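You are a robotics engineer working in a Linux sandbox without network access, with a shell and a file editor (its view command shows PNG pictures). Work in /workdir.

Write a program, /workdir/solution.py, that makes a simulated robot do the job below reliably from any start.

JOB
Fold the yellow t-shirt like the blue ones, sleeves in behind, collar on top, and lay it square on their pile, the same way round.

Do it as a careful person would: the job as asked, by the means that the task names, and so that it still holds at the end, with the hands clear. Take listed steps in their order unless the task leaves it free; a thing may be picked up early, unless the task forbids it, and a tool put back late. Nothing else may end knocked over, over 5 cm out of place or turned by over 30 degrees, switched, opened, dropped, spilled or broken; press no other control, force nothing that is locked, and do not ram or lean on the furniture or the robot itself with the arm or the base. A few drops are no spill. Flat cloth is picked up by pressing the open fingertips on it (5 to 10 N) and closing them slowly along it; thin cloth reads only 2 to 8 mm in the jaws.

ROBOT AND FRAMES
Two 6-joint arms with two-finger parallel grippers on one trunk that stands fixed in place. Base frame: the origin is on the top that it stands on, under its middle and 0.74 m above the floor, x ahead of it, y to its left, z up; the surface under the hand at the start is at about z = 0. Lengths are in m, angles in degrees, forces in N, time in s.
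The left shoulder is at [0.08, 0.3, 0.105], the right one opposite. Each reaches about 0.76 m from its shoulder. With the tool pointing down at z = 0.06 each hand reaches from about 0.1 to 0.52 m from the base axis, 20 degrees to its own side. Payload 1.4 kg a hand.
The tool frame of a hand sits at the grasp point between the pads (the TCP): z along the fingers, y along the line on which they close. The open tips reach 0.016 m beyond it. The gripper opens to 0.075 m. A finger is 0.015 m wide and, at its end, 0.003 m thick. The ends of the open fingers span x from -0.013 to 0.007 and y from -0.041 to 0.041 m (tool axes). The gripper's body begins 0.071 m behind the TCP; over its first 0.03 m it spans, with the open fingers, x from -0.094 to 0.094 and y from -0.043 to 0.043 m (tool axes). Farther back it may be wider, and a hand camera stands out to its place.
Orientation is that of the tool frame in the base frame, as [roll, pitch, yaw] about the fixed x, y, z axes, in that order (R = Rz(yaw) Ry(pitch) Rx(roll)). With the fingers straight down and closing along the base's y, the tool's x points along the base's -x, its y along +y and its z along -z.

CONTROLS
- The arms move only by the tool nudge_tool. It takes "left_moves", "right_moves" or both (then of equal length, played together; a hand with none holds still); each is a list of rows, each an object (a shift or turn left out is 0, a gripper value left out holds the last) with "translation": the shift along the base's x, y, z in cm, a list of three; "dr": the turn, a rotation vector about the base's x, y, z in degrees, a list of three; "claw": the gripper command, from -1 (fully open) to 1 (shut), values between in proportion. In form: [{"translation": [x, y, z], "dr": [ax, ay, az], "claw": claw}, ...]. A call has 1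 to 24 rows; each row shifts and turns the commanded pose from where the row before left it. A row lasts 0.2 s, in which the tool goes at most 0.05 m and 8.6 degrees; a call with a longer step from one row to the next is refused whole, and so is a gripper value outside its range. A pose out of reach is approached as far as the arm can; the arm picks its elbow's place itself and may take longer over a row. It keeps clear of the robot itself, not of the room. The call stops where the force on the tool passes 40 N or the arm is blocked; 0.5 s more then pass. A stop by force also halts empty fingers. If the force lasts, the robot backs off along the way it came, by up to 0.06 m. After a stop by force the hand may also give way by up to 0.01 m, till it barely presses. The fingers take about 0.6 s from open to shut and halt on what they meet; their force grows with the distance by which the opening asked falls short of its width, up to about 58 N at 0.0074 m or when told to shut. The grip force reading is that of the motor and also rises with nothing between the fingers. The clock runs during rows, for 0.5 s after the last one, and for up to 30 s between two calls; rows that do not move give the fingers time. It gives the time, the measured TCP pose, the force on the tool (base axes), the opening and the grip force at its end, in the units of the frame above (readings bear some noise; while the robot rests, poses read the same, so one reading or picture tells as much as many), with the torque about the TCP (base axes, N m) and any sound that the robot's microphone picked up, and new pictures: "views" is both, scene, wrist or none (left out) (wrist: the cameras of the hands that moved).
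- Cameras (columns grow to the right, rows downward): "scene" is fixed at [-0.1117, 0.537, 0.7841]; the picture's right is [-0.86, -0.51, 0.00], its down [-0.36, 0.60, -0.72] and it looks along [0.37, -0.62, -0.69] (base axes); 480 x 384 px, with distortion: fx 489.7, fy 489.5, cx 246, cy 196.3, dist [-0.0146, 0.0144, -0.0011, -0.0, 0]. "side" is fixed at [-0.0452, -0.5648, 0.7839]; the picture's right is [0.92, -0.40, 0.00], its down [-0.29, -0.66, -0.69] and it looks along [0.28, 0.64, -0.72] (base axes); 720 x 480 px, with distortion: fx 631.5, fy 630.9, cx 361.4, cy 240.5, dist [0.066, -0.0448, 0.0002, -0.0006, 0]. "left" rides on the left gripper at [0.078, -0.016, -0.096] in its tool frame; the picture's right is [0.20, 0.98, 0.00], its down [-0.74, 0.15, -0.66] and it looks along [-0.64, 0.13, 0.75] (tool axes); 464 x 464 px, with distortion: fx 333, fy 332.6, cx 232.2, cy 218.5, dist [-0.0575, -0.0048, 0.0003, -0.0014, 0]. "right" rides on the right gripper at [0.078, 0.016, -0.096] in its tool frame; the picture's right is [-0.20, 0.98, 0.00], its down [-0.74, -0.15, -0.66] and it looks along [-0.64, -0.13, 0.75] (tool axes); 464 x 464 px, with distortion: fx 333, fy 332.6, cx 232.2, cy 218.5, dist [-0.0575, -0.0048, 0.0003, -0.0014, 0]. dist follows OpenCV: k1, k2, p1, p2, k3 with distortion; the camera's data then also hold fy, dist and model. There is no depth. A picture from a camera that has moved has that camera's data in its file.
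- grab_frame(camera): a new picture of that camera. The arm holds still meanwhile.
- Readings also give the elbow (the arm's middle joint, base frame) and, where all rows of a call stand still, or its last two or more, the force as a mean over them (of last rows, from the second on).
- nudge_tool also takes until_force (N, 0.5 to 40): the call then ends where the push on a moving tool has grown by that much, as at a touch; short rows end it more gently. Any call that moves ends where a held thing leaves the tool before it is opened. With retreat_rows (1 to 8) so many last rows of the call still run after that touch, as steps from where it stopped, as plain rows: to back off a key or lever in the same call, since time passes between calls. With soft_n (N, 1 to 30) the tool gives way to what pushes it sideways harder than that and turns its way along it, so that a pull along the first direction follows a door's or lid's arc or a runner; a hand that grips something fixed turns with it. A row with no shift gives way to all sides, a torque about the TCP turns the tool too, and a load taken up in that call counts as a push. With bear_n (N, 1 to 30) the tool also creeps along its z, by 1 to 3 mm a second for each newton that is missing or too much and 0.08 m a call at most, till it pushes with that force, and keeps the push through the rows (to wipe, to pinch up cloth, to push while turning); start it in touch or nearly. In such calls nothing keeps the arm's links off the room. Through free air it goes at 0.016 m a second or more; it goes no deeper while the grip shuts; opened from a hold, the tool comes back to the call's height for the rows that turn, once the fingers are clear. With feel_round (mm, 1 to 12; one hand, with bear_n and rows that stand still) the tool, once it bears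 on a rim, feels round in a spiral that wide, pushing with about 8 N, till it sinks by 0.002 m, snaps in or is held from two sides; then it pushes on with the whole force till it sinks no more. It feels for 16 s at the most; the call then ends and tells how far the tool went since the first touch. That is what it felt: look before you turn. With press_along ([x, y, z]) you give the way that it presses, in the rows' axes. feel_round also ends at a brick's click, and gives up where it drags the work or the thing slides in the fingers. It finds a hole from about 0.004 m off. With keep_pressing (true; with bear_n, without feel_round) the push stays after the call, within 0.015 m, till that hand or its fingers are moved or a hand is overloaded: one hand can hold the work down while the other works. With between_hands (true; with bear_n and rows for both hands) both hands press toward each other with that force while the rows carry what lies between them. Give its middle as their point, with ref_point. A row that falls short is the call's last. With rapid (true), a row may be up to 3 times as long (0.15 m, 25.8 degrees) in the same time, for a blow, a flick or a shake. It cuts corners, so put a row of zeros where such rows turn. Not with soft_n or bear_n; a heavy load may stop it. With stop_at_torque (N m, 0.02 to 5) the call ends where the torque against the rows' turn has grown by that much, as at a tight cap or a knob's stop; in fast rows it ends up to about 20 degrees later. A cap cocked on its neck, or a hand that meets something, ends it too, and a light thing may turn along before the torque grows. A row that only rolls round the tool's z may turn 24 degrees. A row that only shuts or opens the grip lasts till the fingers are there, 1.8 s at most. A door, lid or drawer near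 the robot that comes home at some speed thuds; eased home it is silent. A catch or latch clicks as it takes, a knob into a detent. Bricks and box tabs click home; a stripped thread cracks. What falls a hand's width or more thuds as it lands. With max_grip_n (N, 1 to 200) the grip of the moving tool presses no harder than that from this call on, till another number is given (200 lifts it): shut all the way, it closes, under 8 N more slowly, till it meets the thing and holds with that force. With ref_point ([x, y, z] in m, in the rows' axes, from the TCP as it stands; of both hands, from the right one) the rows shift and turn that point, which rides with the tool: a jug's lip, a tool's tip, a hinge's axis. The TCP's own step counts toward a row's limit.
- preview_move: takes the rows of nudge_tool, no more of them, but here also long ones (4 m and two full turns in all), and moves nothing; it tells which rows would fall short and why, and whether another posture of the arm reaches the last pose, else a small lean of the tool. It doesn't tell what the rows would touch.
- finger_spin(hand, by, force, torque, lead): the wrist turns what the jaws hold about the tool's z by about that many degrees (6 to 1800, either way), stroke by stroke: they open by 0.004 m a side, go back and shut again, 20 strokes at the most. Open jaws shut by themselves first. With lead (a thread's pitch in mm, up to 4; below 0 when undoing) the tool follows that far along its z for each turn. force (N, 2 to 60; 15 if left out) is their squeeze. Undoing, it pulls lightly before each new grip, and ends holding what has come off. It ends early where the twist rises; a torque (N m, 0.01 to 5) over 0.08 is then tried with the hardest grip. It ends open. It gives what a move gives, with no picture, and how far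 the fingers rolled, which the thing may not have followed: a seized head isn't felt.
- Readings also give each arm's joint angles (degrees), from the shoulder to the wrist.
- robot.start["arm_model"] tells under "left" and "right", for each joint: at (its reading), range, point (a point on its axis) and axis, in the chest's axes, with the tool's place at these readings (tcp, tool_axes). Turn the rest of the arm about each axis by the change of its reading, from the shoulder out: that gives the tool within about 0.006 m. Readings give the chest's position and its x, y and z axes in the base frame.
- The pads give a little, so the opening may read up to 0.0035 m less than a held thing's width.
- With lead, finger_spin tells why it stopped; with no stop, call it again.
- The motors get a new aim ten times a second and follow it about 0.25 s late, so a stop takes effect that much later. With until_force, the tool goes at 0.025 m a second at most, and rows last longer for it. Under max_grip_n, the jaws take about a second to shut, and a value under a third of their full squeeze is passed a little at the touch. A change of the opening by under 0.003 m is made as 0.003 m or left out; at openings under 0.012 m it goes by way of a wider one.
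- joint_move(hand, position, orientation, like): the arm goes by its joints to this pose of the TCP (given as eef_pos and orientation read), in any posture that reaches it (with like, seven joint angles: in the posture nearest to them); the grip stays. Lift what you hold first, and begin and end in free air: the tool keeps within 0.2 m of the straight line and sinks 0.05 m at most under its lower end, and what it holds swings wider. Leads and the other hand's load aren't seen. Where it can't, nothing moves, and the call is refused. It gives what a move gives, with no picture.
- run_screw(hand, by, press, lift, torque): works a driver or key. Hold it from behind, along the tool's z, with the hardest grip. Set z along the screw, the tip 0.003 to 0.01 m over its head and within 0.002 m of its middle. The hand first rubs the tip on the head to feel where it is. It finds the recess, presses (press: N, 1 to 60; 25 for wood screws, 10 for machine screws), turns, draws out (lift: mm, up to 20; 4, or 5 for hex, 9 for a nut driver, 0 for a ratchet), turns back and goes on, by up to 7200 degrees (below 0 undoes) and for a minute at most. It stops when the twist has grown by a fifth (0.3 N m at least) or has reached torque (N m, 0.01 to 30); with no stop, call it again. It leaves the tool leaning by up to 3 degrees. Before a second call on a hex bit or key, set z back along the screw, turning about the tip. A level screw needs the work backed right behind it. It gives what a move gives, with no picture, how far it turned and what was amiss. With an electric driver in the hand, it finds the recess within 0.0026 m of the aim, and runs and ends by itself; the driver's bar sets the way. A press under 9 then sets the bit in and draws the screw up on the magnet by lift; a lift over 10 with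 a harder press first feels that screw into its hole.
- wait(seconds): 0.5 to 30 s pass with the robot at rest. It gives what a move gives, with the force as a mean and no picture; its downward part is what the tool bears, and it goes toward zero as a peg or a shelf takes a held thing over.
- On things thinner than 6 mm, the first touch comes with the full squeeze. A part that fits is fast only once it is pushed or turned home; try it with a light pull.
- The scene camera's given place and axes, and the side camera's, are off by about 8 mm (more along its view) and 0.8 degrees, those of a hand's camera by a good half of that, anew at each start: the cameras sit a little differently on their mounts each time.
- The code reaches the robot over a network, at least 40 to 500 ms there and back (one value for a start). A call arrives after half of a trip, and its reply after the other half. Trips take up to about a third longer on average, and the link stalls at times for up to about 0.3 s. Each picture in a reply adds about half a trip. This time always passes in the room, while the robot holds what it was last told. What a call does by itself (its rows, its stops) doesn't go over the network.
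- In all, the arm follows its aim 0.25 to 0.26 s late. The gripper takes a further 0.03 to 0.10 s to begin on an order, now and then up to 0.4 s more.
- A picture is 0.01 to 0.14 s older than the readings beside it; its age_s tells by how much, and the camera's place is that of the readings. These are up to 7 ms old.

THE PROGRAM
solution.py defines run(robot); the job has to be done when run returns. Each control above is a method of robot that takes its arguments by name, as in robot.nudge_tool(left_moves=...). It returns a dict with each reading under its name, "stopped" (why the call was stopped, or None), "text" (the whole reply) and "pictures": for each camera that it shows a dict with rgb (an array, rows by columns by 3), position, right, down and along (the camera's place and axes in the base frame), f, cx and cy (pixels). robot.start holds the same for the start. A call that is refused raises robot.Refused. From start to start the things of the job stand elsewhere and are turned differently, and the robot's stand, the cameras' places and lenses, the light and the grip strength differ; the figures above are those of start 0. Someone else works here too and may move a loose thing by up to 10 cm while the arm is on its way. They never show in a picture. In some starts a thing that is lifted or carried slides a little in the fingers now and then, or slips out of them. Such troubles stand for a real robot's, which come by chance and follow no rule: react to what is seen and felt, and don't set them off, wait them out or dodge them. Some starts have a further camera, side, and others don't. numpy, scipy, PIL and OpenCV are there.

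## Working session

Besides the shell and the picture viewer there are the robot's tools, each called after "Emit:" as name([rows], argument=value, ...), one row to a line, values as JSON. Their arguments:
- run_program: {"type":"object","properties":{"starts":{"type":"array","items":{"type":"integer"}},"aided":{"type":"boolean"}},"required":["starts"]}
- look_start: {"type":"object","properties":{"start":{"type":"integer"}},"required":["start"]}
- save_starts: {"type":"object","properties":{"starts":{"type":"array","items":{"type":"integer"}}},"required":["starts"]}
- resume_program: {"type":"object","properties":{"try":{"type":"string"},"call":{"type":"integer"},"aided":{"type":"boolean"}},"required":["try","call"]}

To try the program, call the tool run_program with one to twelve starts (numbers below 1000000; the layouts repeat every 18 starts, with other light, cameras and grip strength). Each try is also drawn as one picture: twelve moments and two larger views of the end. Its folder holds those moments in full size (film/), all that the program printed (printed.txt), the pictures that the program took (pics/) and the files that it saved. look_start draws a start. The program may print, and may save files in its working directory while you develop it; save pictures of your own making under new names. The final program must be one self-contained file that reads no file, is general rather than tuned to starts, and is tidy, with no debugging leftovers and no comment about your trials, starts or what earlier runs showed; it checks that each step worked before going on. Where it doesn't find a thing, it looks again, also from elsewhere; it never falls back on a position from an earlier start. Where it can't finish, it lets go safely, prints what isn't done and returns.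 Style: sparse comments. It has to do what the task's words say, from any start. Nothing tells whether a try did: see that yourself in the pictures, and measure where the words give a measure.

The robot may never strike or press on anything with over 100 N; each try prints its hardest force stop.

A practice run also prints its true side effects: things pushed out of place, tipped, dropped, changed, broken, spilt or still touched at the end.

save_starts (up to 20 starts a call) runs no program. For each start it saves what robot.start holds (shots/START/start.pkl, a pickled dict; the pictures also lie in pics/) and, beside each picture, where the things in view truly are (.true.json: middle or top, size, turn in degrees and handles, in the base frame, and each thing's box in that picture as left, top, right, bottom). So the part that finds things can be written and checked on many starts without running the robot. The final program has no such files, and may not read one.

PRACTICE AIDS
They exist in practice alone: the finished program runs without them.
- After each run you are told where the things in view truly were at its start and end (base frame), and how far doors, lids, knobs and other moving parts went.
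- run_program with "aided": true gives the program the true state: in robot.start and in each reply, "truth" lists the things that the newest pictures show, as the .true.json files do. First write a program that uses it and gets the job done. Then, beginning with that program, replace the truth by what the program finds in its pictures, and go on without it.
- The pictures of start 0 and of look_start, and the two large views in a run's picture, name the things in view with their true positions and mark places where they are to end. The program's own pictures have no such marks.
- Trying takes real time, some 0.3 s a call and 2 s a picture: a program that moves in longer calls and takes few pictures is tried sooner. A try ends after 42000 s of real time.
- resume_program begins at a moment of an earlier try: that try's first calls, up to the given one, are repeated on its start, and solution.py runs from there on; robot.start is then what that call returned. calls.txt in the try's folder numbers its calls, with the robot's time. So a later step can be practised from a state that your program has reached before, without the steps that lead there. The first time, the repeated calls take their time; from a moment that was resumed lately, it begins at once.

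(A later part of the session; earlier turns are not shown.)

```bash
cd /workdir; cat src/c_cam.py; cat src/e_shirt.py
```

```text
# Cameras. Every picture is mapped onto one grid on the table: rows run along x, columns along y.

CELL = .002
ORIGIN = np.array([-.1, -.62])
GRID = ORIGIN + CELL * np.stack(np.mgrid[:430, :620], -1)
TO_STAND = np.minimum(dist(GRID, 0) - .07, gap_to_bases(at(GRID)))
PAST_FINGERS = np.array([(0, 0), (464, 0), (464, 322), (337, 172), (299, 176), (286, 336), (235, 336), (215, 364),
                         (130, 360), (165, 148), (127, 135), (0, 243)])
JOINT_DOUBT = np.array([.4, .5, .5, 2.2, 2.2, 2.4])
PLAY = np.array([.3, .2, .2, .25, .25, .25])


def cells(p):
    return (np.asarray(p)[..., :2] - ORIGIN) / CELL


def lookup(field, p):
    i = ((p - ORIGIN) / CELL + .5).astype(np.int32)
    return field[i[..., 0].clip(0, field.shape[0] - 1), i[..., 1].clip(0, field.shape[1] - 1)]


def fill(*polygons):
    mask = np.zeros(GRID.shape[:2], np.uint8)
    for polygon in polygons:
        cv2.fillPoly(mask, [np.round(cells(polygon)[:, ::-1] * 8).astype(np.int32)], 1, shift=3)
    return mask > 0


def morph(mask, op, radius):
    disc = cv2.getStructuringElement(cv2.MORPH_ELLIPSE, (2 * round(radius / CELL) + 1,) * 2)
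    return cv2.morphologyEx(mask.astype(np.uint8), op, disc) > 0


def depth_in(mask):
    """Distance to the mask's edge, positive inside."""
    inside, outside = (cv2.distanceTransform(m.astype(np.uint8), cv2.DIST_L2, 5) for m in (mask, ~mask))
    return np.clip((inside - outside) * CELL, -1, 1)


def largest(mask):
    n, labels, stats, _ = cv2.connectedComponentsWithStats(mask.astype(np.uint8))
    return labels == 1 + stats[1:, 4].argmax() if n > 1 else mask


def blur(a, sigma, weight=None):
    if weight is None:
        return cv2.GaussianBlur(a.astype(np.float32), (0, 0), sigma)
    return blur(a * weight, sigma) / (blur(weight, sigma) + 1e-4)


def backlash(h, q):
    """The shoulder falls back through its play when the arm's weight lies behind it."""
    p, _, joints = forward(h, q)
    weight = dot(np.array([1.1, .7, .9, .2]) @ (np.vstack([joints[1:4], p]) - joints[0]), unit(joints[0] - foot(h)))
    return np.array([0, -.55 * (weight < 0), 0, 0, 0, 0])


class View:
    def __init__(self, name, reply):
        picture = reply['pictures'][name]
        self.name, self.rgb = name, np.ascontiguousarray(picture['rgb'])
        self.lens = picture['f'], picture.get('fy', picture['f']), picture['cx'], picture['cy']
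        self.distortion = picture.get('dist', np.zeros(5))
        u, _, v = np.linalg.svd([picture[k] for k in ('right', 'down', 'along')])
        self.read = self.eye, self.axes = np.array(picture['position'], float), u @ v
        self.open = np.ones(self.rgb.shape[:2], np.uint8)
        if name in HANDS:
            self.joints = np.delete(reply[name + '_joint angles'], 2)
            self.backlash = backlash(name, self.joints)
            outline = (PAST_FINGERS - (232, 0)) * (SIDE[name], 1) + (232, 0)
            self.open = cv2.fillPoly(0 * self.open, [outline], 1)
        rows, columns = np.indices(self.open.shape)[:, ::4, ::4]
        sight = unit(at(np.stack([columns, rows], -1) - self.lens[2:], self.lens[0])) @ self.axes
        for h in HANDS:
            p, R, joints = forward(h, np.delete(reply[h + '_joint angles'], 2))
            first = (ARM + 8) * (h == name)
            parts, radii = balls(h, p, R, joints)[first:] - self.eye, (RADII[first:] + .02).clip(0, .05)
            hidden = (hinge(sight @ parts.T) ** 2 > dot(parts, parts) - radii ** 2).any(-1)
            self.open &= cv2.resize(1 - hidden.astype(np.uint8), self.open.shape[::-1])

    def corrected(self, own, arm=None):
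        """Camera place and axes, given the errors of this view and of its arm in standard deviations."""
        eye, axes = self.read
        if self.name not in HANDS:
            return eye + .006 * own[:3], axes @ Rot.from_rotvec(.009 * own[3:]).as_matrix()
        p0, R0, _ = forward(self.name, self.joints)
        p, R, _ = forward(self.name, self.joints + JOINT_DOUBT * arm[:6] + PLAY * own + self.backlash)
        mount = Rot.from_rotvec(.005 * arm[12:]).as_matrix()
        return p + .004 * arm[6:9] + R @ ((eye - p0) @ R0 + .003 * arm[9:12]), axes @ R0 @ mount @ R.T

    def pixels(self, P):
        X = (P - self.eye) @ self.axes.T
        x, y = np.moveaxis(X[..., :2] / np.maximum(X[..., 2:], 1e-3), -1, 0).clip(-1.5, 1.5)
        (k1, k2, p1, p2, k3), (fx, fy, cx, cy), r = self.distortion, self.lens, x * x + y * y
        g = 1 + r * (k1 + r * (k2 + r * k3))
        return (fx * (x * g + 2 * p1 * x * y + p2 * (r + 2 * x * x)) + cx,
                fy * (y * g + p1 * (r + 2 * y * y) + 2 * p2 * x * y) + cy)

    def warp(self, image, P):
        u, v = self.pixels(P)
        return cv2.remap(image, u.astype(np.float32), v.astype(np.float32), cv2.INTER_LINEAR)

    def overhead(self, z=0.):
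        """The picture laid on the grid at height z, and where it shows the grid."""
        P = at(GRID, z)
        seen = (self.warp(self.open * 255, P) > 250) & (dist(P, self.eye) < 3 * self.eye[2])
        return self.warp(self.rgb, P), seen & ((P - self.eye) @ self.axes[2] > .05)

    def rays(self, p):
        X = (at(p) - self.eye) @ self.axes.T
        return X / X[:, 2:]


def grain(view):
    """The table's grain as this view shows it, with even contrast."""
    image, seen = view.overhead()
    r, g, b = np.moveaxis(image.astype(np.float32) + 4, -1, 0)
    wood = morph((r > 1.03 * g) & (g > 1.05 * b) & (b > .42 * g) & (g > 30), cv2.MORPH_CLOSE, .002)
    wood = morph(wood & seen, cv2.MORPH_ERODE, .004)
    shade = np.log(g + b)
    lines = (blur(shade, .9, wood) - blur(shade, 5, wood)) * wood
    return lines / np.sqrt(blur(lines ** 2, 18, wood) + 1e-5), wood


def landmarks(view):
    lines, wood = grain(view)
    sift = cv2.SIFT_create(2500, contrastThreshold=.03, edgeThreshold=25)
    points, looks = sift.detectAndCompute(np.clip(128 + 50 * lines, 0, 255).astype(np.uint8),
                                          morph(wood, cv2.MORPH_ERODE, .004).astype(np.uint8))
    data = np.array([(*k.pt[::-1], np.radians(k.angle), np.log(k.size)) for k in points]).reshape(-1, 4)
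    return ORIGIN + CELL * data[:, :2], looks, data[:, 2], data[:, 3]


def pair_up(a, b):
    if min(len(a[0]), len(b[0])) < 15:
        return None
    unlike = (a[1] ** 2).sum(1)[:, None] + (b[1] ** 2).sum(1) - 2 * a[1] @ b[1].T
    for axis in range(2):
        unlike[abs(a[0][:, axis, None] - b[0][:, axis]) > .11] = np.inf
    j = unlike.argmin(1)
    i = np.nonzero((unlike.argmin(0)[j] == np.arange(len(j))) & (unlike.min(1) < 300 ** 2)
                   & (abs(wrap(a[2] - b[2][j])) < .45) & (abs(a[3] - b[3][j]) < .4))[0]
    if len(i) < 15:
        return None
    _, agree = cv2.findHomography(a[0][i], b[0][j[i]], cv2.RANSAC, .004, maxIters=4000)
    if agree is None or agree.sum() < max(14, .15 * len(i)):
        return None
    i = i[agree.ravel() > 0]
    i = i[np.linspace(0, len(i) - 1, min(len(i), 40)).astype(int)]
    return a[0][i], b[0][j[i]]


def calibrate(views):
    """Bundle adjustment on the table's grain. Returns each arm's errors and moves the views to their true places."""
    marks = [landmarks(v) for v in views]
    links = []
    for i, j in combinations(np.argsort([v.eye[2] for v in views]), 2):
        pair = pair_up(marks[i], marks[j])
        if pair is not None:
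            links.append((np.full(len(pair[0]), i), np.full(len(pair[0]), j), views[i].rays(pair[0]),
                          views[j].rays(pair[1])))
    x = np.zeros(30 + 6 * len(views))

    def poses(x):
        arms = dict(zip(HANDS, x[:30].reshape(2, 15)))
        return [v.corrected(own, arms.get(v.name)) for v, own in zip(views, x[30:].reshape(-1, 6))]

    def misfit(flat):
        eyes, axes = flat[:, :3], flat[:, 3:].reshape(-1, 3, 3)
        d = np.einsum('ni,nij->nj', near_rays, axes[near])
        X = np.einsum('nij,nj->ni', axes[far], eyes[near] - d * eyes[near, 2:] / d[:, 2:] - eyes[far])
        return X[:, :2] / X[:, 2:] - far_rays[:, :2]

    def errors(x):
        return misfit(np.array([np.r_[eye, axes.ravel()] for eye, axes in poses(x)]))

    if links:
        near, far, near_rays, far_rays = map(np.concatenate, zip(*links))
        for i, spread in enumerate((.05, .02, .01, .005, .003, .003, .003)):
            e = errors(x)
            if i in (0, 2):
                J = np.stack([errors(x + d) - e for d in .01 * np.eye(len(x))], -1).reshape(-1, len(x)) / .01
            w = np.repeat(1 / (spread ** 2 + (e ** 2).sum(1) / 2), 2)
            x = x - np.linalg.solve((J.T * w) @ J + np.eye(len(x)), (J.T * w) @ e.ravel() + x)
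    for v, (eye, axes) in zip(views, poses(x)):
        v.eye, v.axes = eye, axes
    return dict(zip(HANDS, x[:30].reshape(2, 15)))


def register(view, marks, arm):
    """Takes up the play of the joints by fitting a hand camera's view to the known grain of the table."""
    pair = pair_up(landmarks(view), marks)
    if pair is None:
        return
    rays = view.rays(pair[0])

    def errors(own):
        view.eye, view.axes = view.corrected(own, arm)
        return np.r_[np.arcsinh((view.rays(pair[1]) - rays)[:, :2].ravel() / .004), own]

    errors(least_squares(errors, np.zeros(6), max_nfev=15).x)


def table_top(views):
    """The convex region in which pairs of views agree on the grain."""
    grains = [grain(v) for v in views]
    agree = np.zeros(GRID.shape[:2], bool)
    for (u, (a, wa)), (v, (b, wb)) in combinations(zip(views, grains), 2):
        if dist(u.eye, v.eye) > .15:
            both = wa & wb
            likeness = blur(a * b * both, 6) / np.sqrt(blur(a * a * both, 6) * blur(b * b * both, 6) + 1e-3)
            agree |= morph((likeness > .62) & both, cv2.MORPH_OPEN, .016)
    agree = largest(morph(agree, cv2.MORPH_DILATE, .02)) & agree
    points = np.vstack([GRID[agree], [(-.05, .36), (-.05, -.36), (.12, .36), (.12, -.36), (.45, 0)]])
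    hull = fill(cv2.convexHull(points.astype(np.float32))[:, 0])
    return depth_in(hull) > .022


class Colours:
    """Yellowness, blueness, redness and brightness of a view laid on the grid, set against the table's colour."""

    def __init__(self, view, z):
        image, seen = view.overhead(z)
        r, g, b = np.moveaxis(np.log(blur(image, .6) + 4), -1, 0)
        glare = image[..., 0] > 250
        wood = seen & ~glare & (r - b > .4) & (r - g < .8) & (g > 3.6) & (g - b - .8 * (r - g) < .6)
        near = wood & (dist(GRID, (.28, 0)) < .38)
        wood = near if near.sum() > 2000 else wood
        red, warm = (np.median((r - g)[wood]), np.median((g - b)[wood])) if wood.sum() > 2000 else (.3, .45)
        self.red = np.where(glare, hinge(r - g - red), r - g - red)
        self.yellow = (g - b - warm - .8 * self.red - 2.5 * hinge(-.2 - self.red)) * (g > 2.9)
        self.blue, self.light, self.seen = (b - r) * (g > 3.1), g, seen & (image[..., 1] < 250)


def clutter(views):
    """Where things lie that are neither table nor t-shirt."""
    maps = [Colours(v, .015) for v in views]
    odd = sum((abs(m.red) > .17) & (m.yellow < .2) & (m.blue < 0) & m.seen for m in maps)
    odd = (odd > .7 * sum(m.seen for m in maps)) & (odd > 1) & (TO_STAND > .03)
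    return morph(morph(odd, cv2.MORPH_CLOSE, .008), cv2.MORPH_OPEN, .018)


class Frame:
    """Axes on the table; also takes arrays of them."""

    def __init__(self, origin, u, v):
        self.origin, self.u, self.v = origin, u, v

    def __call__(self, p):
        return self.origin + self.direction(p)

    def __getitem__(self, i):
        return Frame(self.origin[i], self.u[i], self.v[i])

    def direction(self, d):
        return d[0] * self.u + d[1] * self.v

    def own(self, p):
        return (p - self.origin) @ np.array([self.u, self.v]).T


def upright(origin, v):
    return Frame(origin, -across(v), v)


def fit_box(points, way):
    """Middle, direction (the one nearest to `way`) and size of the tightest rectangle round nearly all points."""
    turns = heading(angle(way) + np.radians(np.arange(-45, 45, .5)))
    spans = np.array([np.percentile(points @ t.T, (2, 98), axis=0) for t in (across(turns), turns)])
    sizes = (spans[:, 1] - spans[:, 0]) / .96
    best = sizes.prod(0).argmin()
    return spans[..., best].mean(1) @ [across(turns[best]), turns[best]], turns[best], sizes[:, best]


def nearby(origin, v, reach, turn):
    """Frames shifted and turned a little from this one, and how far each has moved."""
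    x, y, a = (g.ravel() for g in np.meshgrid(*(np.linspace(-d, d, n) for d, n in ((reach, 31), (reach, 31), (turn, 21)))))
    return upright(origin + np.c_[x, y], rotated(v, a)), dist(np.c_[x, y, .15 * a], 0)


def symmetric(half):
    return np.vstack([half, half[-2::-1] * (-1, 1)])


def along(polygon, step):
    ends = np.vstack([polygon, polygon[:1]])
    run = np.r_[0, np.cumsum(dist(ends[1:], ends[:-1]))]
    return np.stack([np.interp(np.arange(0, run[-1], step), run, c) for c in ends.T], -1)


def folded_pattern():
    """Places on a folded t-shirt that look bright or dark: either side of its edge and of its collar's seam."""
    edge = along(symmetric(np.array([(.073, -.086), (.081, .068), (.057, .079), (.045, .095), (0, .088)])), .013)
    seam = symmetric(np.array([(.05, .068), (.042, .056), (.033, .046), (.023, .039), (.012, .034), (0, .033)]))
    inward = unit((0, .085) - seam)
    parts = ((.94 * edge, 1), (1.06 * edge, -1), (.6 * edge[::2], .7), (seam, -4), (seam + .01 * inward, 2),
             (seam - .01 * inward, 2))
    return np.vstack([np.c_[points, np.full(len(points), weight)] for points, weight in parts])


class Pile:
    """The blue pile, by the middle of its top t-shirt and the direction of that one's collar."""
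    HEIGHT, SIZE, PATTERN = .04, np.array([.18, .199]), folded_pattern()

    def __init__(self, views, table, before=None):
        maps = [Colours(v, .036) for v in views]
        blue = [(m.blue > -.04) & m.seen for m in maps]
        bare = sum((m.blue < -.15) & (m.yellow < .15) & m.seen for m in maps)
        seen = sum(m.seen for m in maps)
        relief = sum((blur(m.light, 1, k) - blur(m.light, 5, k)).clip(-.05, .05) * k for m, k in zip(maps, blue))
        relief = (20 * relief - bare) / (seen + .3)
        self.mask = (sum((m.blue > .03) & m.seen for m in maps) > .6 * seen) & morph(table, cv2.MORPH_DILATE, .05)
        self.mask = largest(morph(self.mask, cv2.MORPH_OPEN, .008))

        def search(middle, way, reach, turn):
            frames, _ = nearby(middle, way, reach, turn)
            field = blur(relief, max(.6, 14 * reach))
            score = sum(weight * lookup(field, frames(p)) for *p, weight in self.PATTERN) / len(self.PATTERN)
            if before:
                score -= .8 * dist(frames.origin, before.middle) + .1 * dist(frames.v, before.way)
            return score.max(), frames.origin[score.argmax()], frames.v[score.argmax()]

        if before:
            found = [search(before.middle, before.way, *span) for span in ((.03, .2), (.12, .6))]
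        else:
            middle = GRID[self.mask if self.mask.any() else table].mean(0)
            found = [search(middle, heading(a), .04, .4) for a in np.arange(8) * np.pi / 4]
        self.score, self.middle, self.way = max((search(*f[1:], .01, .06) for f in found), key=lambda f: f[0])
        self.frame = upright(self.middle, self.way)
        self.shown = ((sum(blue) + bare)[self.outside(GRID) < .01] > 0).mean()

    def berth(self, length):
        """The frame on the folded edge of a garment of this length that lies square on the pile."""
        return upright(self.frame((0, -length / 2)), self.way)

    def outside(self, p):
        d = abs(self.frame.own(p[..., :2])) - self.SIZE / 2
        return dist(hinge(d), 0) + np.minimum(d.max(-1), 0)

    def apart(self, other):
        return dist(self.middle, other.middle) + .1 * dist(self.way, other.way)


# The t-shirt. Its own coordinates run across from the middle and up from the hem.

HALF = np.array([(.143, 0), (.143, .215), (.185, .205), (.228, .285), (.125, .348), (.048, .383), (0, .372)])
OUTLINE = symmetric(HALF)
BODY = np.delete(OUTLINE, [2, 3, 9, 10], 0)
CENTRE = np.array([0, .19])
HEM_CORNER, CUFF, PRINT = HALF[0], HALF[3], np.array([0, .232])
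POINTS = {(name, s): (HALF[i] * (s, 1), unit(inward) * (s, 1)) for s in (1, -1) for name, i, inward in (
    ('hem', 0, (-1, 1)), ('cuff', 3, (-7, -2)), ('shoulder', 4, (-1, -2)), ('neck', 5, (0, -1)))}
EDGES = [((('hem', s), ('cuff', s)), heading(-.25) * (s, 1)) for s in (1, -1)] + [((('hem', 1), ('hem', -1)), np.array([0, -1.]))]
SHEET = np.array([.33, 0])


def rim(mask):
    contours = cv2.findContours(mask.astype(np.uint8), cv2.RETR_EXTERNAL, cv2.CHAIN_APPROX_NONE)[0]
    return ORIGIN + CELL * max(contours, key=len)[:, 0, ::-1]


def mirrored(p, on, normal):
    return p - 2 * ((p - on) @ normal) * normal


IN_SHIRT, IN_BODY = (depth_in(fill(polygon - CENTRE + SHEET)) for polygon in (OUTLINE, BODY))
STITCHES = np.vstack([along(OUTLINE, .03), OUTLINE]) - CENTRE
BULKS = GRID[::20, ::20][IN_SHIRT[::20, ::20] > 0] - SHEET
SURE = np.where(lookup(IN_BODY, STITCHES + SHEET) > -.015, 1, .5)


def cover(p, normal, offset):
    """How far inside the cloth from the other side of a fold a point of the t-shirt lies."""
    p = p - CENTRE
    return lookup(IN_SHIRT, p - 2 * (p @ normal - offset) * normal + SHEET)


def exposure(p, normal, offset):
    return .02 if abs((p - CENTRE) @ normal - offset) < .03 else -cover(p, normal, offset)


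class Shape:
    """What the cameras show of the t-shirt from above, and how each point of its rim could be pinched."""

    def __init__(self, rig, views, lift=.005, droop=.003):
        to_pile = rig.pile.outside(GRID)
        self.views, self.height = views, lift + Pile.HEIGHT * (1 - to_pile / droop).clip(0, 1)
        maps = [Colours(v, self.height) for v in views]
        self.seen = sum(m.seen for m in maps)
        votes = sum((m.yellow > .22) & m.seen for m in maps)
        against = sum((m.yellow <= .22) & (m.light > 3.1) & m.seen for m in maps)
        mask = (votes > 0) & (against <= self.seen // 4) & morph(rig.table | (to_pile < 0), cv2.MORPH_DILATE, .1)
        mask = largest(morph(morph(mask, cv2.MORPH_OPEN, .002), cv2.MORPH_CLOSE, .004))
        reds = [morph((m.red > .5) & (m.light > 2.8) & m.seen, cv2.MORPH_OPEN, .002) for m in maps]
        # The print may lie at the cloth's edge, where it would leave a gap in the yellow.
        patch = morph(np.any(reds, 0), cv2.MORPH_DILATE, .02) & morph(mask, cv2.MORPH_CLOSE, .05)
        self.mask = ndimage.binary_fill_holes(mask | patch)
        self.points, self.depth = GRID[self.mask], depth_in(self.mask)
        self.area = len(self.points) * CELL ** 2
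        self.hidden = (self.seen == 0) & (self.depth > -.01)
        reds = [GRID[red & (self.depth > .004)] for red in reds]
        reds = [red.mean(0) for red in reds if len(red) > max(25, .6 * max(map(len, reds)))]
        self.print = np.mean(reds, 0) if reds else None
        blue = (sum((m.blue > 0) & m.seen for m in maps) > .3 * self.seen) & (to_pile > .02)
        self.printed = bool(reds) or morph(blue & (self.depth > .01), cv2.MORPH_OPEN, .002).sum() > 15
        plain = [m.seen & (self.depth > .012) & (m.yellow > .22) for m in maps]
        shading = sum(abs(blur(m.light, 1.5, k) - blur(m.light, 6, k)) * k for m, k in zip(maps, plain))
        self.wrinkles = shading.sum() / (np.sum(plain) + 1)
        if self.area:
            self.rim, self.middle = rim(self.mask), self.points.mean(0)
            soft = blur(self.mask, 10)
            self.bluntness = lookup(soft, self.rim)
            self.inward = unit(lookup(np.stack(np.gradient(soft), -1), self.rim))
            self.risk, self.deeper = .1 * rig.hazard(self.rim, self.inward), 0.

    def seams(self):
        """For each view, the thin dark lines on top of the cloth."""
        for view in self.views:
            m = Colours(view, self.height + .008)
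            cloth = m.seen & (m.yellow > .22) & (self.depth > .002)
            yield ((blur(m.light, 1.8, cloth) - m.light) * cloth).clip(-.02, .02)

    def shun(self, places):
        for p in places:
            self.risk += .03 * (dist(self.rim, p) < .025)

    def grasp(self, cost, bias=0.):
        """The pinch at the point of the rim that costs least."""
        i = (cost + self.risk).argmin()
        inward = unit(self.inward[i] + bias)
        return Grasp(self.rim[i] + self.deeper * inward, inward)

    def grasp_tip(self, near, out, within=.04, bias=0.):
        """The pinch near a place at the point that stands out farthest in a direction."""
        return self.grasp(2 * hinge(dist(self.rim, near) - within) - (self.rim - near) @ out, bias)

    def grasp_pair(self, frame, apart, deeper=0.):
        """Two pinches side by side on the edge on which the frame stands, the left one first."""
        u, v = frame.own(self.points).T
        return [Grasp(frame((x, v[abs(u - x) < .008].min(initial=.03) + self.deeper + deeper)), frame.v)
                for x in np.array([-.5, .5]) * (apart - .5 * self.deeper)]


class Lie:
    """The t-shirt's outline, shrunk by wrinkles and with at most one fold, fitted to a shape."""

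    def __init__(self, shape, anchors=()):
        self.shape, rng = shape, np.random.default_rng(0)
        self.edge = shape.rim[np.linspace(0, len(shape.rim) - 1, 56).astype(int)]
        self.anchors = list(anchors) + [(PRINT, shape.print)] * (shape.print is not None)
        turns = np.radians(range(0, 360, 12))
        X = np.array([(0, 0, a, b, d, .97, .97) for a, b, d in product(turns, turns, (0, .03, .06, .09, .12, .16))]
                     + [(0, 0, a, 0, .3, s, s) for a in turns for s in (.88, .97)])
        seeds = []
        for x in X[np.argsort(self.misfit(X, .03))[:600]]:
            if all(abs(wrap(x[2] - x[3] - s[2] + s[3])) > .4 or abs(x[4] - s[4]) > .05 for s in seeds):
                seeds.append(x)
        X = np.array(seeds[:24])
        for spread in .88 ** np.arange(28):
            trials = X[:, None] + spread * rng.normal(size=(len(X), 60, 7)) * (.012, .012, .12, .15, .018, .025, .025)
            trials[:, 0] = X
            trials[..., 3:5] *= np.where(trials[..., 4:5] < 0, -1, 1)
            cost = self.misfit(trials, .015 + .015 * spread)
            X = trials[np.arange(len(X)), cost.argmin(1)][np.argsort(cost.min(1))[:max(4, int(34 * spread))]]
        self.error = self.misfit(X[0], .015)
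        self.origin, self.turn, self.normal, self.offset, self.size = (a[0] for a in self.unpack(X[0]))
        self.flap = ((BULKS * self.size) @ self.normal > self.offset).mean()
        self.unfolded = self.flap < .12
        self.offset = .3 if self.unfolded else self.offset
        self.known = self.error < .012 + .5 * np.clip(shape.area - .06, 0, .009) and shape.area > .056
        v = heading(self.turn + np.pi / 2)
        self.frame = upright(self.origin - v * CENTRE[1] * self.size[1], v)

    def unpack(self, X):
        X = X[..., None, :]
        normal, offset, turn, size = heading(X[..., 3]), X[..., 4], X[..., 2] - X[..., 3], X[..., 5:]
        beyond = dot(BULKS, normal) - offset
        alone = 1 - .5 * (lookup(IN_SHIRT, BULKS - 2 * beyond[..., None] * normal + SHEET) > 0)
        middle = ((BULKS - 2 * hinge(beyond)[..., None] * normal) * alone[..., None]).sum(-2) / alone.sum(-1)[..., None]
        return self.shape.middle + X[..., :2] - rotated(middle[..., None, :], turn), turn, normal, offset, size

    def misfit(self, X, scale):
        origin, turn, normal, offset, size = self.unpack(X)

        def laid(p):
            p = p * size
            return origin + rotated(p - 2 * hinge(dot(p, normal) - offset)[..., None] * normal, turn)

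        def loss(e):
            return np.log1p((e / scale) ** 2).mean(-1)

        p = rotated(self.edge - origin, -turn)
        room = offset - dot(p, normal)
        both = p / size + SHEET, (p + 2 * room[..., None] * normal) / size + SHEET
        shirt, body = (np.minimum(room, np.maximum(*(lookup(f, q) for q in both))) for f in (IN_SHIRT, IN_BODY))
        total = loss(np.maximum(hinge(-shirt) + .5 * hinge(shirt), body)) + loss(.11 * (size[..., 0, :] - 1))
        total += loss(hinge(-lookup(self.shape.depth, laid(STITCHES))) * SURE)
        if self.anchors:
            own, places = np.moveaxis(self.anchors, 1, 0)
            total += .15 * np.minimum(*(loss(hinge(dist(laid(own * (s, 1) - CENTRE), places) - .03)) for s in (1, -1)))
        return scale * np.sqrt(total)

    def place(self, p):
        p = (p - CENTRE) * self.size
        return self.origin + rotated(p - 2 * hinge(p @ self.normal - self.offset)[..., None] * self.normal, self.turn)

    def lack(self, name):
        """Under 1 if the cloth reaches nearly as far out at a hem corner or cuff as it would lying flat."""
        place = self.origin + self.frame.direction(POINTS[name][0] - CENTRE)
        return -lookup(self.shape.depth, place) / {'hem': .03, 'cuff': .055}[name[0]]

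    def roughness(self):
        """Under 1 if the t-shirt lies flat enough to be folded."""
        return max(self.error / .0085, self.flap / .07, self.shape.wrinkles / .038, (.118 - self.shape.area) / .009,
                   (1 - self.size.min()) / .06, *map(self.lack, product(('hem', 'cuff'), (1, -1))))

    def face(self):
        """1 if the main part lies front up, -1 if front down, 0 if that can't be told."""
        beyond = (PRINT - CENTRE) @ self.normal - self.offset
        if abs(beyond) < .03 or not self.shape.printed and cover(PRINT, self.normal, self.offset) > -.015:
            return 0
        return (1 if self.shape.printed else -1) * (1 if beyond < 0 else -1)

    def grasp(self, name, trust=None):
        """A grasp at a named point, the point of the t-shirt that it holds and the doubt of that; None if not free."""
        own, inward = POINTS[name]
        place = self.place(own)
        grasp = self.shape.grasp_tip(place, unit(place - self.place(own + .01 * inward)))
        off, held = dist(grasp.edge, place), own + BITE * inward
        if off > (.095 if trust else .06) or exposure(own + .015 * inward, self.normal, self.offset) < .01:
            return None
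        slip = rotated(grasp.held - self.place(held), -self.turn)
        if (held - CENTRE) @ self.normal > self.offset:
            slip = mirrored(slip, 0, self.normal)
        slip = slip - inward * min(slip @ inward, 0)
        return grasp, held + (trust or (.9 if self.unfolded else .5)) * slip, (300 if self.unfolded else 100) * hinge(off - .015)


class Box:
    """The rectangle that folded cloth fills, with a frame on the middle of the edge opposite the collar."""

    def __init__(self, shape, way):
        self.shape = shape
        self.middle, self.way, self.size = fit_box(shape.points, way)
        self.frame = upright(self.middle - self.way * self.size[1] / 2, self.way)
        self.filled = shape.area / self.size.prod()
        self.jut = (abs(upright(self.middle, self.way).own(shape.rim)) - self.size / 2).max()
        u, v = self.frame.own(shape.points).T
        rows = [u[abs(v - y) < .005] for y in np.arange(.025, self.size[1] - .045, .01)]
        self.sides = np.array([(-row.min(initial=0), row.max(initial=0)) for row in rows] or [(0, 0)])
        self.crooked = np.ptp(self.sides, axis=0).max()

    def roughness(self, size):
        """Under 1 if the cloth fills a rectangle of about this size with nothing sticking out."""
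        return max(*abs(self.size - size) / .024, (1 - self.filled) / .11, self.jut / .015)

    def unevenness(self):
        """Under 1 if the cloth lies in a straight strip with both its sides folded in."""
        return max(abs(self.size[0] - .15) / .028, abs(self.size[1] - STRIP) / .038, self.crooked / .034)

    def collar_fault(self):
        """Under 1 if the seam of a smooth collar shows in the middle of the far end."""
        u, v, r = (g.reshape(-1, 1) for g in np.meshgrid(
            np.arange(-.05, .051, .002), self.size[1] - np.arange(.025, .09, .002), (.046, .052, .058)))
        arcs = np.array([self.frame((u + r * np.sin(a), v + r - r * np.cos(a))) for a in np.linspace(-1.15, 1.15, 25)])
        scores = np.max([lookup(lines, arcs).mean(0) for lines in self.shape.seams()], 0)
        log('COLLAR %.4f u %.3f' % (scores.max(), u[scores.argmax(), 0]))
        return max(1 + (.016 - scores.max()) / .006, abs(u[scores.argmax(), 0]) / .022)
```

```bash
cd /workdir; cat src/a_kin.py; cat dev/devlog.py dev/x8.py dev/common.py; cat dev/fk.sh dev/c91.py dev/c84.py; ps aux | grep python | head
```

```text
"""Spreads the yellow t-shirt, folds it and lays it on the pile of blue ones."""
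from functools import lru_cache
from itertools import combinations, product

import cv2
import numpy as np
from scipy import ndimage
from scipy.optimize import least_squares, minimize
from scipy.spatial.transform import Rotation as Rot

HANDS = ('left', 'right')
SIDE = {'left': 1, 'right': -1}
UP = np.array([0, 0, 1.])


class Unfinished(Exception):
    pass


def unit(v):
    v = np.asarray(v, float)
    return v / (np.linalg.norm(v, axis=-1, keepdims=True) + 1e-12)


def dist(a, b):
    return np.linalg.norm(np.asarray(a) - b, axis=-1)


def dot(a, b):
    return (a * b).sum(-1)


def heading(a):
    return np.stack([np.cos(a), np.sin(a)], -1)


def angle(v):
    return np.arctan2(v[..., 1], v[..., 0])


def across(v):
    return np.stack([-v[..., 1], v[..., 0]], -1)


def rotated(p, a):
    c, s = np.cos(a), np.sin(a)
    return np.stack([c * p[..., 0] - s * p[..., 1], s * p[..., 0] + c * p[..., 1]], -1)


def wrap(a, period=2 * np.pi):
    return (a + period / 2) % period - period / 2


def at(p, z=0.):
    p = np.asarray(p, float)
    return np.stack(np.broadcast_arrays(p[..., 0], p[..., 1], z), -1)


# Arm geometry. Joint angles are in degrees, without the fixed third reading.

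LOW = np.array([-148, -88, 24, -88, 2, -118.])
HIGH = np.array([173, 118, 175, 88, 178, 118.])
UPPER_ARM, FOREARM, CRANK, WRIST = .264, .245, .06, .074
HAND = np.array([.044, 0, .1663])
TIP = np.array([-.003, 0, .016])
HAND_BALLS = np.array(
    [(x, s * y, z, r) for x, y, z, r in ((-.006, .028, .001, .012), (-.005, .037, -.031, .013), (-.005, .049, -.062, .013),
                                         (-.043, .034, -.062, .016), (-.08, .049, -.061, .014)) for s in (1, -1)]
    + [(-.078, 0, -.072, .024), (-.01, 0, -.07, .018), (-.043, 0, -.105, .029), (-.043, 0, -.145, .032),
       (.005, -.003, -.117, .012), (.045, -.01, -.115, .012), (.084, -.019, -.11, .014)])
ARM = len(HAND_BALLS)
RADII = np.r_[HAND_BALLS[:, 3], .029, .037, .053, .046, .046, .06, .046, .046, .046, .053, .055, .051]
ROOMY = RADII + np.r_[np.zeros(ARM - 1), .003, .011, np.zeros(11)]
BASE = np.array([.05, .122, .064])
POLE = np.array([(-.004, 0, .027, .063), (-.005, 0, .082, .042)]
                + [(-.022 * i, 0, .1 + .05 * i, min(.024 + .004 * i, .039)) for i in range(1, 10)])


def foot(h):
    return np.array([.06, .3 * SIDE[h], .105])


def forward(h, q):
    """TCP position, tool axes, and the shoulder, elbow, two wrist centres and wrist bracket."""
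    s = SIDE[h]
    q = np.radians(q)[..., None]
    out = at(heading(-s * q[..., 0, 0]))
    left = np.cross(UP, out)

    def link(a):
        return np.sin(a) * out + np.cos(a) * UP

    shoulder = foot(h) + .02 * out
    elbow = shoulder + UPPER_ARM * link(q[..., 1, :])
    a = q[..., 1, :] + q[..., 2, :]
    wrist = elbow + FOREARM * link(a) + CRANK * link(a - np.pi / 2)
    a = a + q[..., 3, :]
    palm = wrist + WRIST * link(a)
    b, c = s * (q[..., 4, :] - np.pi / 2), -s * q[..., 5, :]
    z, x = np.cos(b) * link(a) + np.sin(b) * left, link(a + np.pi / 2)
    x = np.cos(c) * x + np.sin(c) * np.cross(z, x)
    R = np.stack([x, np.cross(z, x), z], -1)
    bracket = palm + .02 * link(a) + .078 * link(a - np.pi / 2)
    return palm + R @ HAND, R, np.stack([shoulder, elbow, wrist, palm, bracket], -2)


def inverse(h, p, R):
    """Joint angles for a TCP pose; out of reach, the elbow comes out straight."""
    s, z = SIDE[h], R[..., 2]
    w = p - R @ HAND - foot(h)
    out = at(heading(angle(w)))
    b = np.arcsin(np.clip(dot(z, np.cross(UP, out)), -1, 1))
    a = (np.arctan2(dot(z, out), z[..., 2]) + 1.2) % (2 * np.pi) - 1.2
    r, t = dot(w, out) - .02 - WRIST * np.sin(a), w[..., 2] - WRIST * np.cos(a)
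    fore = np.hypot(FOREARM, CRANK)
    k = np.arccos(np.clip((r * r + t * t - UPPER_ARM ** 2 - fore ** 2) / (2 * UPPER_ARM * fore), -1, 1))
    q1 = np.arctan2(r, t) - np.arctan2(fore * np.sin(k), UPPER_ARM + fore * np.cos(k))
    q2 = k + np.arctan2(CRANK, FOREARM)
    x = np.cos(a)[..., None] * out - np.sin(a)[..., None] * UP
    c = np.arctan2(dot(R[..., 0], np.cross(z, x)), dot(R[..., 0], x))
    return np.degrees(np.stack([-s * angle(w), q1, q2, a - q1 - q2, s * b + np.pi / 2, -s * c], -1))


def slack(q):
    return np.minimum(q - LOW, HIGH - q)


def balls(h, p, R, joints):
    """Middles of the balls that stand for a hand and its arm."""
    shoulder, elbow, wrist, palm, bracket = np.moveaxis(joints, -2, 0)
    arm = [bracket, palm, wrist] + [wrist + (elbow - wrist) * t for t in (.25, .5, .75)]
    arm += [elbow + (shoulder - elbow) * t for t in (0, .28, .56, .82, 1)] + [shoulder - .06 * UP]
    hand = p[..., None, :] + (HAND_BALLS[:, :3] * (1, SIDE[h], 1)) @ np.swapaxes(R, -1, -2)
    return np.concatenate([hand, np.stack(arm, -2)], -2)


def body(h, q):
    return balls(h, *forward(h, q))


def gaps(a, radii_a, b, radii_b):
    """For each ball of the first set, its gap to the second set."""
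    squares = dot(a, a)[..., :, None] + dot(b, b)[..., None, :] - 2 * a @ np.swapaxes(b, -1, -2)
    return (np.sqrt(abs(squares)) - radii_b).min(-1) - radii_a


def gaps_between(a, b):
    return gaps(a, ROOMY, b, ROOMY)


def gaps_to_arm(a, b):
    return gaps(a[..., ARM:, :], ROOMY[ARM:], b, ROOMY)


def gap_to_bases(p):
    d = np.stack([abs(p[..., 0] - .06), abs(abs(p[..., 1]) - .3), p[..., 2]], -1) - BASE
    return dist(np.maximum(d, 0), 0) + np.minimum(d.max(-1), 0)


def gaps_to_body(a):
    hand, radii = a[..., :ARM + 1, :], RADII[:ARM + 1]
    return np.concatenate([gaps(a[..., :ARM + 6, :], RADII[:ARM + 6], POLE[:, :3], POLE[:, 3]),
                           gaps(hand, radii, a[..., ARM + 7:, :], RADII[ARM + 7:]), gap_to_bases(hand) - radii], -1)


import os, pickle, time
LOG = open('log.txt', 'w', buffering=1)
START = int(os.getcwd().split('start')[-1].split('_')[0]) if 'start' in os.getcwd() else 0
np.set_printoptions(suppress=True, linewidth=190, precision=3)
T0 = time.time()


def log(*a):
    print(*a, file=LOG)


def true_shirt(rig):
    return next((t for t in rig.reply.get('truth', []) if 'yellow' in t['name']), None)


def dump(name, rig, views, **more):
    vs = [dict(v.__dict__, rgb=cv2.imencode('.png', v.rgb)[1], open=np.packbits(v.open)) for v in views]
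    pickle.dump(dict(views=vs, truth=true_shirt(rig), errors=rig.errors, table=np.packbits(rig.table), commanded=rig.commanded,
                     pile=rig.pile and (rig.pile.middle, rig.pile.way), **more), open(name + '.pkl', 'wb'))


class Spy:
    def __init__(s, robot):
        s.robot, s.start, s.Refused = robot, robot.start, robot.Refused

    def __getattr__(s, name):
        def call(**kw):
            t = time.time()
            if name == 'nudge_tool' and kw.get('views') == 'none' and any(r['claw'] > -.5 for h in HANDS for r in kw.get(h + '_moves', [])[-1:]) and 'f_start' not in os.getcwd():
                kw['views'] = 'both'
            r = getattr(s.robot, name)(**kw)
            if name == 'preview_move' and 'every' not in r['text']:
                log('  PREVIEW', r['text'][:230])
            if name == 'joint_move':
                log('  JOINT MOVE', np.array(kw['position']), r[kw['hand'] + '_eef_pos'], r['clock'])
            if name == 'nudge_tool':
                log('  %4.0f +%3.0fs t=%.1f n=%d' % (t - T0, time.time() - t, r['clock'], len(kw.get('left_moves') or kw.get('right_moves'))),
                    *['%s %s F%s op %.4f %.0f' % (h[0], np.array(r[h + '_eef_pos']), np.round(r[h + '_wrist_force']).astype(int), r[h + '_opening'], r[h + '_grip_force']) for h in HANDS],
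                    r['stopped'] or '', *[l[:200] for l in r['text'].split('\n') if 'reach' in l or 'sound' in l])
            return r
        return call


CAP = 150 * 60


def timed(perform):
    def call(job, *a, **kw):
        if time.time() - T0 > CAP + 1800 * getattr(job, 'folding', 0):
            raise Unfinished('time')
        return perform(job, *a, **kw)
    return call


def marked(f, value):
    def call(job, *a):
        job.folding = value
        return f(job, *a)
    return call


def again(f):
    def call(job):
        f(job)
        log('ON PILE OK')
        print('neat at', job.moves)
        if time.time() - T0 < CAP - 3000 and 'f_start' not in os.getcwd():
            raise Untidy('practice')
    return call


Job.perform, Job.fold_in_half, Job.spread = timed(Job.perform), marked(Job.fold_in_half, 1), marked(Job.spread, 0)
Job.inspect = again(Job.inspect)


def run(robot):
    guarded(Job(Spy(robot)).work)


def report(job, box, *more):
    pile = job.rig.pile
    log('PACKET', pile.frame.own(box.middle), box.size, 'turn %.0f filled %.2f jut %.3f crooked %.3f wrinkles %.0f' % (np.degrees(wrap(angle(box.way) - angle(pile.way))), box.filled, box.jut, box.crooked, 1000 * job.shape.wrinkles),
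        'rough %.2f' % box.roughness(PACKET), *more, 'print', job.shape.print is not None and box.frame.own(job.shape.print))


def note(job, views, shape):
    job.count = getattr(job, 'count', -1) + 1
    t = true_shirt(job.rig)
    log('NOTE', job.count, 'views', len(views), 'hidden', shape.hidden.sum(), 'cpu %.0f' % time.process_time(), t and (t['lies_open'], t['top_z']))
    dump('step%d' % job.count, job.rig, views, anchors=job.anchors, released=job.released, centre=shape.middle, clutter=np.packbits(job.rig.clutter), all=job.rig.reply.get('truth'),
         grasps=job.grasps and {h: (g.edge, g.inward) for h, g in job.grasps.items()})


def restored(robot, run, n, height=None):
    def views_of(d):
        V = []
        for x in d['views']:
            v = View.__new__(View); v.__dict__.update(x); v.rgb = cv2.imdecode(x['rgb'], 1); v.open = np.unpackbits(x['open'])[:v.rgb[..., 0].size].reshape(v.rgb.shape[:2]); V.append(v)
        return V
    folder = '/workdir/runs/%s_start%d/' % (run, START)
    d = pickle.load(open(folder + 'step%d.pkl' % n, 'rb'))
    job = Job(Spy(robot)); rig = job.rig; V = views_of(d)
    log('resumed off by', abs(rig.commanded - d['commanded']).max())
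    rig.errors, rig.commanded = d['errors'], d['commanded']
    rig.table, rig.clutter = (np.unpackbits(d[k])[:GRID[..., 0].size].reshape(GRID.shape[:2]) > 0 for k in ('table', 'clutter'))
    rig.pile = Pile.__new__(Pile); rig.pile.middle, rig.pile.way = d['pile'][:2]; rig.pile.frame = upright(*d['pile'][:2])
    rig.marks = [np.concatenate(part) for part in zip(*map(landmarks, V[:2] + views_of(pickle.load(open(folder + 'step0.pkl', 'rb')))[:4]))]
    job.room, job.released, job.anchors = Room(rig), d['released'], d['anchors']
    job.shape = Shape(rig, V, height); job.place = job.shape.middle
    note(job, V, job.shape)
    return job


def guarded(f, *a):
    try:
        f(*a)
        print('done')
    except (Unfinished, Untidy) as why:
        print(why)
    except Exception:
        import traceback
        log(traceback.format_exc())
        print(traceback.format_exc()[-300:])
#!/bin/sh
cd /workdir; echo "$@" | tr ' ' '\n' | OMP_NUM_THREADS=1 OPENBLAS_NUM_THREADS=1 xargs -P2 -I{} sh -c 'python3 dev/fake3.py {} $MISS 2>&1 | tail -6 | tr "\n" " "; echo "ops $(grep -c ^NOTE /tmp/f_start{}/log.txt)"'
"""replans the real carries"""
__name__='x'; exec(open('/workdir/dev/c55.py').read())
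if os.environ.get('W'): exec(os.environ['W'])
def describe(rig,Q,G):
    o=''
    for i,h in enumerate(HANDS):
        R=forward(h,Q[3,6*i:6*i+6])[1]; y=R[:,1]; v=at(G[h].inward); y=y*np.sign(y@v); out=unit(at(G[h].edge-G[HANDS[1-i]].edge))
        w=np.degrees(2*np.arcsin(rig.wrung[:,i]/2))
        o+=' [tw %3.0f lean %3.0f | max %2.0f land %2.0f]'%(np.degrees(np.arctan2(y@out,y@v)),np.degrees(np.arcsin(R[:,2]@out)),w.max(),w[-11:].mean())
    return o
def replay(a):
    s,n=map(int,a.split('.')); d=glob.glob(f'/workdir/runs/02[345]_start{s}/')[0]; rig,V,D=undump(d+f'step{n}.pkl'); rig.commanded=D['commanded']; rig.margin=MARGIN
    job=Job.__new__(Job); job.rig=rig; G={h:Grasp(*g) for h,g in D['grasps'].items()}; packet=upright((G['left'].edge+G['right'].edge)/2,G['left'].inward)
    t=time.time(); path=job.carrying_path(G,packet,rig.pile.berth(.185),.189); keep=[]; global solve; s0=solve
    solve=lambda *a,**k:(keep.append(s0(*a,**k)),keep[-1])[1]; rig.plan(G,path,WITHDRAW); solve=s0
    print(a,brief(),describe(rig,keep[0][0],G),'%.0fs'%(time.time()-t),flush=True)
if os.environ.get('LIB') is None:
    for a in sys.argv[1:]: replay(a)
"""Plan-only test of the whole folding from the best sites (perturbed)."""
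__name__='x'; exec(open('/workdir/dev/c55.py').read())
def poly(F,sides): return [F((np.clip(p[0],-FOLD if -1 in sides else -1,FOLD if 1 in sides else 1),p[1])) for p in OUTLINE]
for L in map(int,sys.argv[1:]):
    t=time.time(); job=job_of(L); rig,room=job.rig,job.room; out=['L%d min %.0f n<+20 %d n<+40 %d %.0fs'%(L,room.costs.min(),(room.costs<room.costs.min()+20).sum(),(room.costs<room.costs.min()+40).sum(),time.time()-t)]; LINES.clear()
    im=np.full((*GRID.shape[:2],3),40,np.uint8); im[rig.table]=(70,95,130); im[TO_STAND<0]=0; im[rig.clutter]=(0,120,0); im[rig.pile.outside(GRID)<0]=(160,110,70); im=show(im[...,::-1]); P=rig.pile
    cv2.arrowedLine(im,tuple(px(P.middle).tolist()),tuple(px(P.middle+.08*P.way).tolist()),(255,255,255),3)
    rng=np.random.default_rng(L); F0=room.sites[room.costs.argmin()]
    for n in range(int(os.environ.get('N',3))):
        t=time.time(); F=centred(F0(CENTRE)+rng.normal(size=2)*.025*(n>0),rotated(F0.v,rng.normal()*.2*(n>0)))
        def draw(F,sides,col):
            job.shape=fakeshape(rig,poly(F,sides))
            if n==0: cv2.polylines(im,[px(np.array(poly(F,sides)))],True,col,2)
        draw(F,(),(0,220,255)); lie=L_(); lie.frame=F; lie.size=np.ones(2); c=np.min(room.folding_costs(F)); s=job.first_side(lie); o='%.0f '%c
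        if s:
            draw(F,(s,),(0,220,255))
            for tries in range(3):
                tips=job.side_tips(F,lie.size,-s); plan=job.feasible(job.side_options(F,-s,tips,True),SWEEP); G=job.slide(F,-s,room.next_cost(F,-s)-25*tries if plan else 250)
                if not G: break
                o+='slide%.0f '%(100*dist(G(CENTRE),F(CENTRE))); F=G; draw(F,(s,),(0,255,0))
            o+='side2 ' if plan else 'NO SIDE2 '
            if plan:
                for tries in range(3):
                    job.shape=fakeshape(rig,poly(F,(1,-1))); how,plan=job.halving_plan(F,STRIP,job.shape.grasp_pair); G=job.slide(F,0,room.halving_cost(how)-25*tries if plan else 250)
                    if not G: break
                    o+='slide%.0f '%(100*dist(G(CENTRE),F(CENTRE))); F=G; draw(F,(1,-1),(255,255,255))
                o+='half %.2f/%.0f'%(how.shift,room.halving_cost(how)) if plan else 'NO HALF'
                if plan and n==0: cv2.polylines(im,[px(np.array([how.packet(p) for p in ((-.08,0),(.08,0),(.08,.19),(-.08,.19))]))],True,(0,0,255),2)
        else: o+='NO FIRST'
        out.append(o+' (%d!)'%brief().count('!'))
    print(' | '.join(out),flush=True)
    im=im[20:400,60:560].copy(); cv2.putText(im,str(L),(5,40),0,1.4,(255,255,255),2); cv2.imwrite('/tmp/site%d.png'%L,cv2.resize(im,(300,228),interpolation=cv2.INTER_AREA))
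agent    20746  0.0  0.0   4320  2652 ?        S    18:16   0:00 grep python
```

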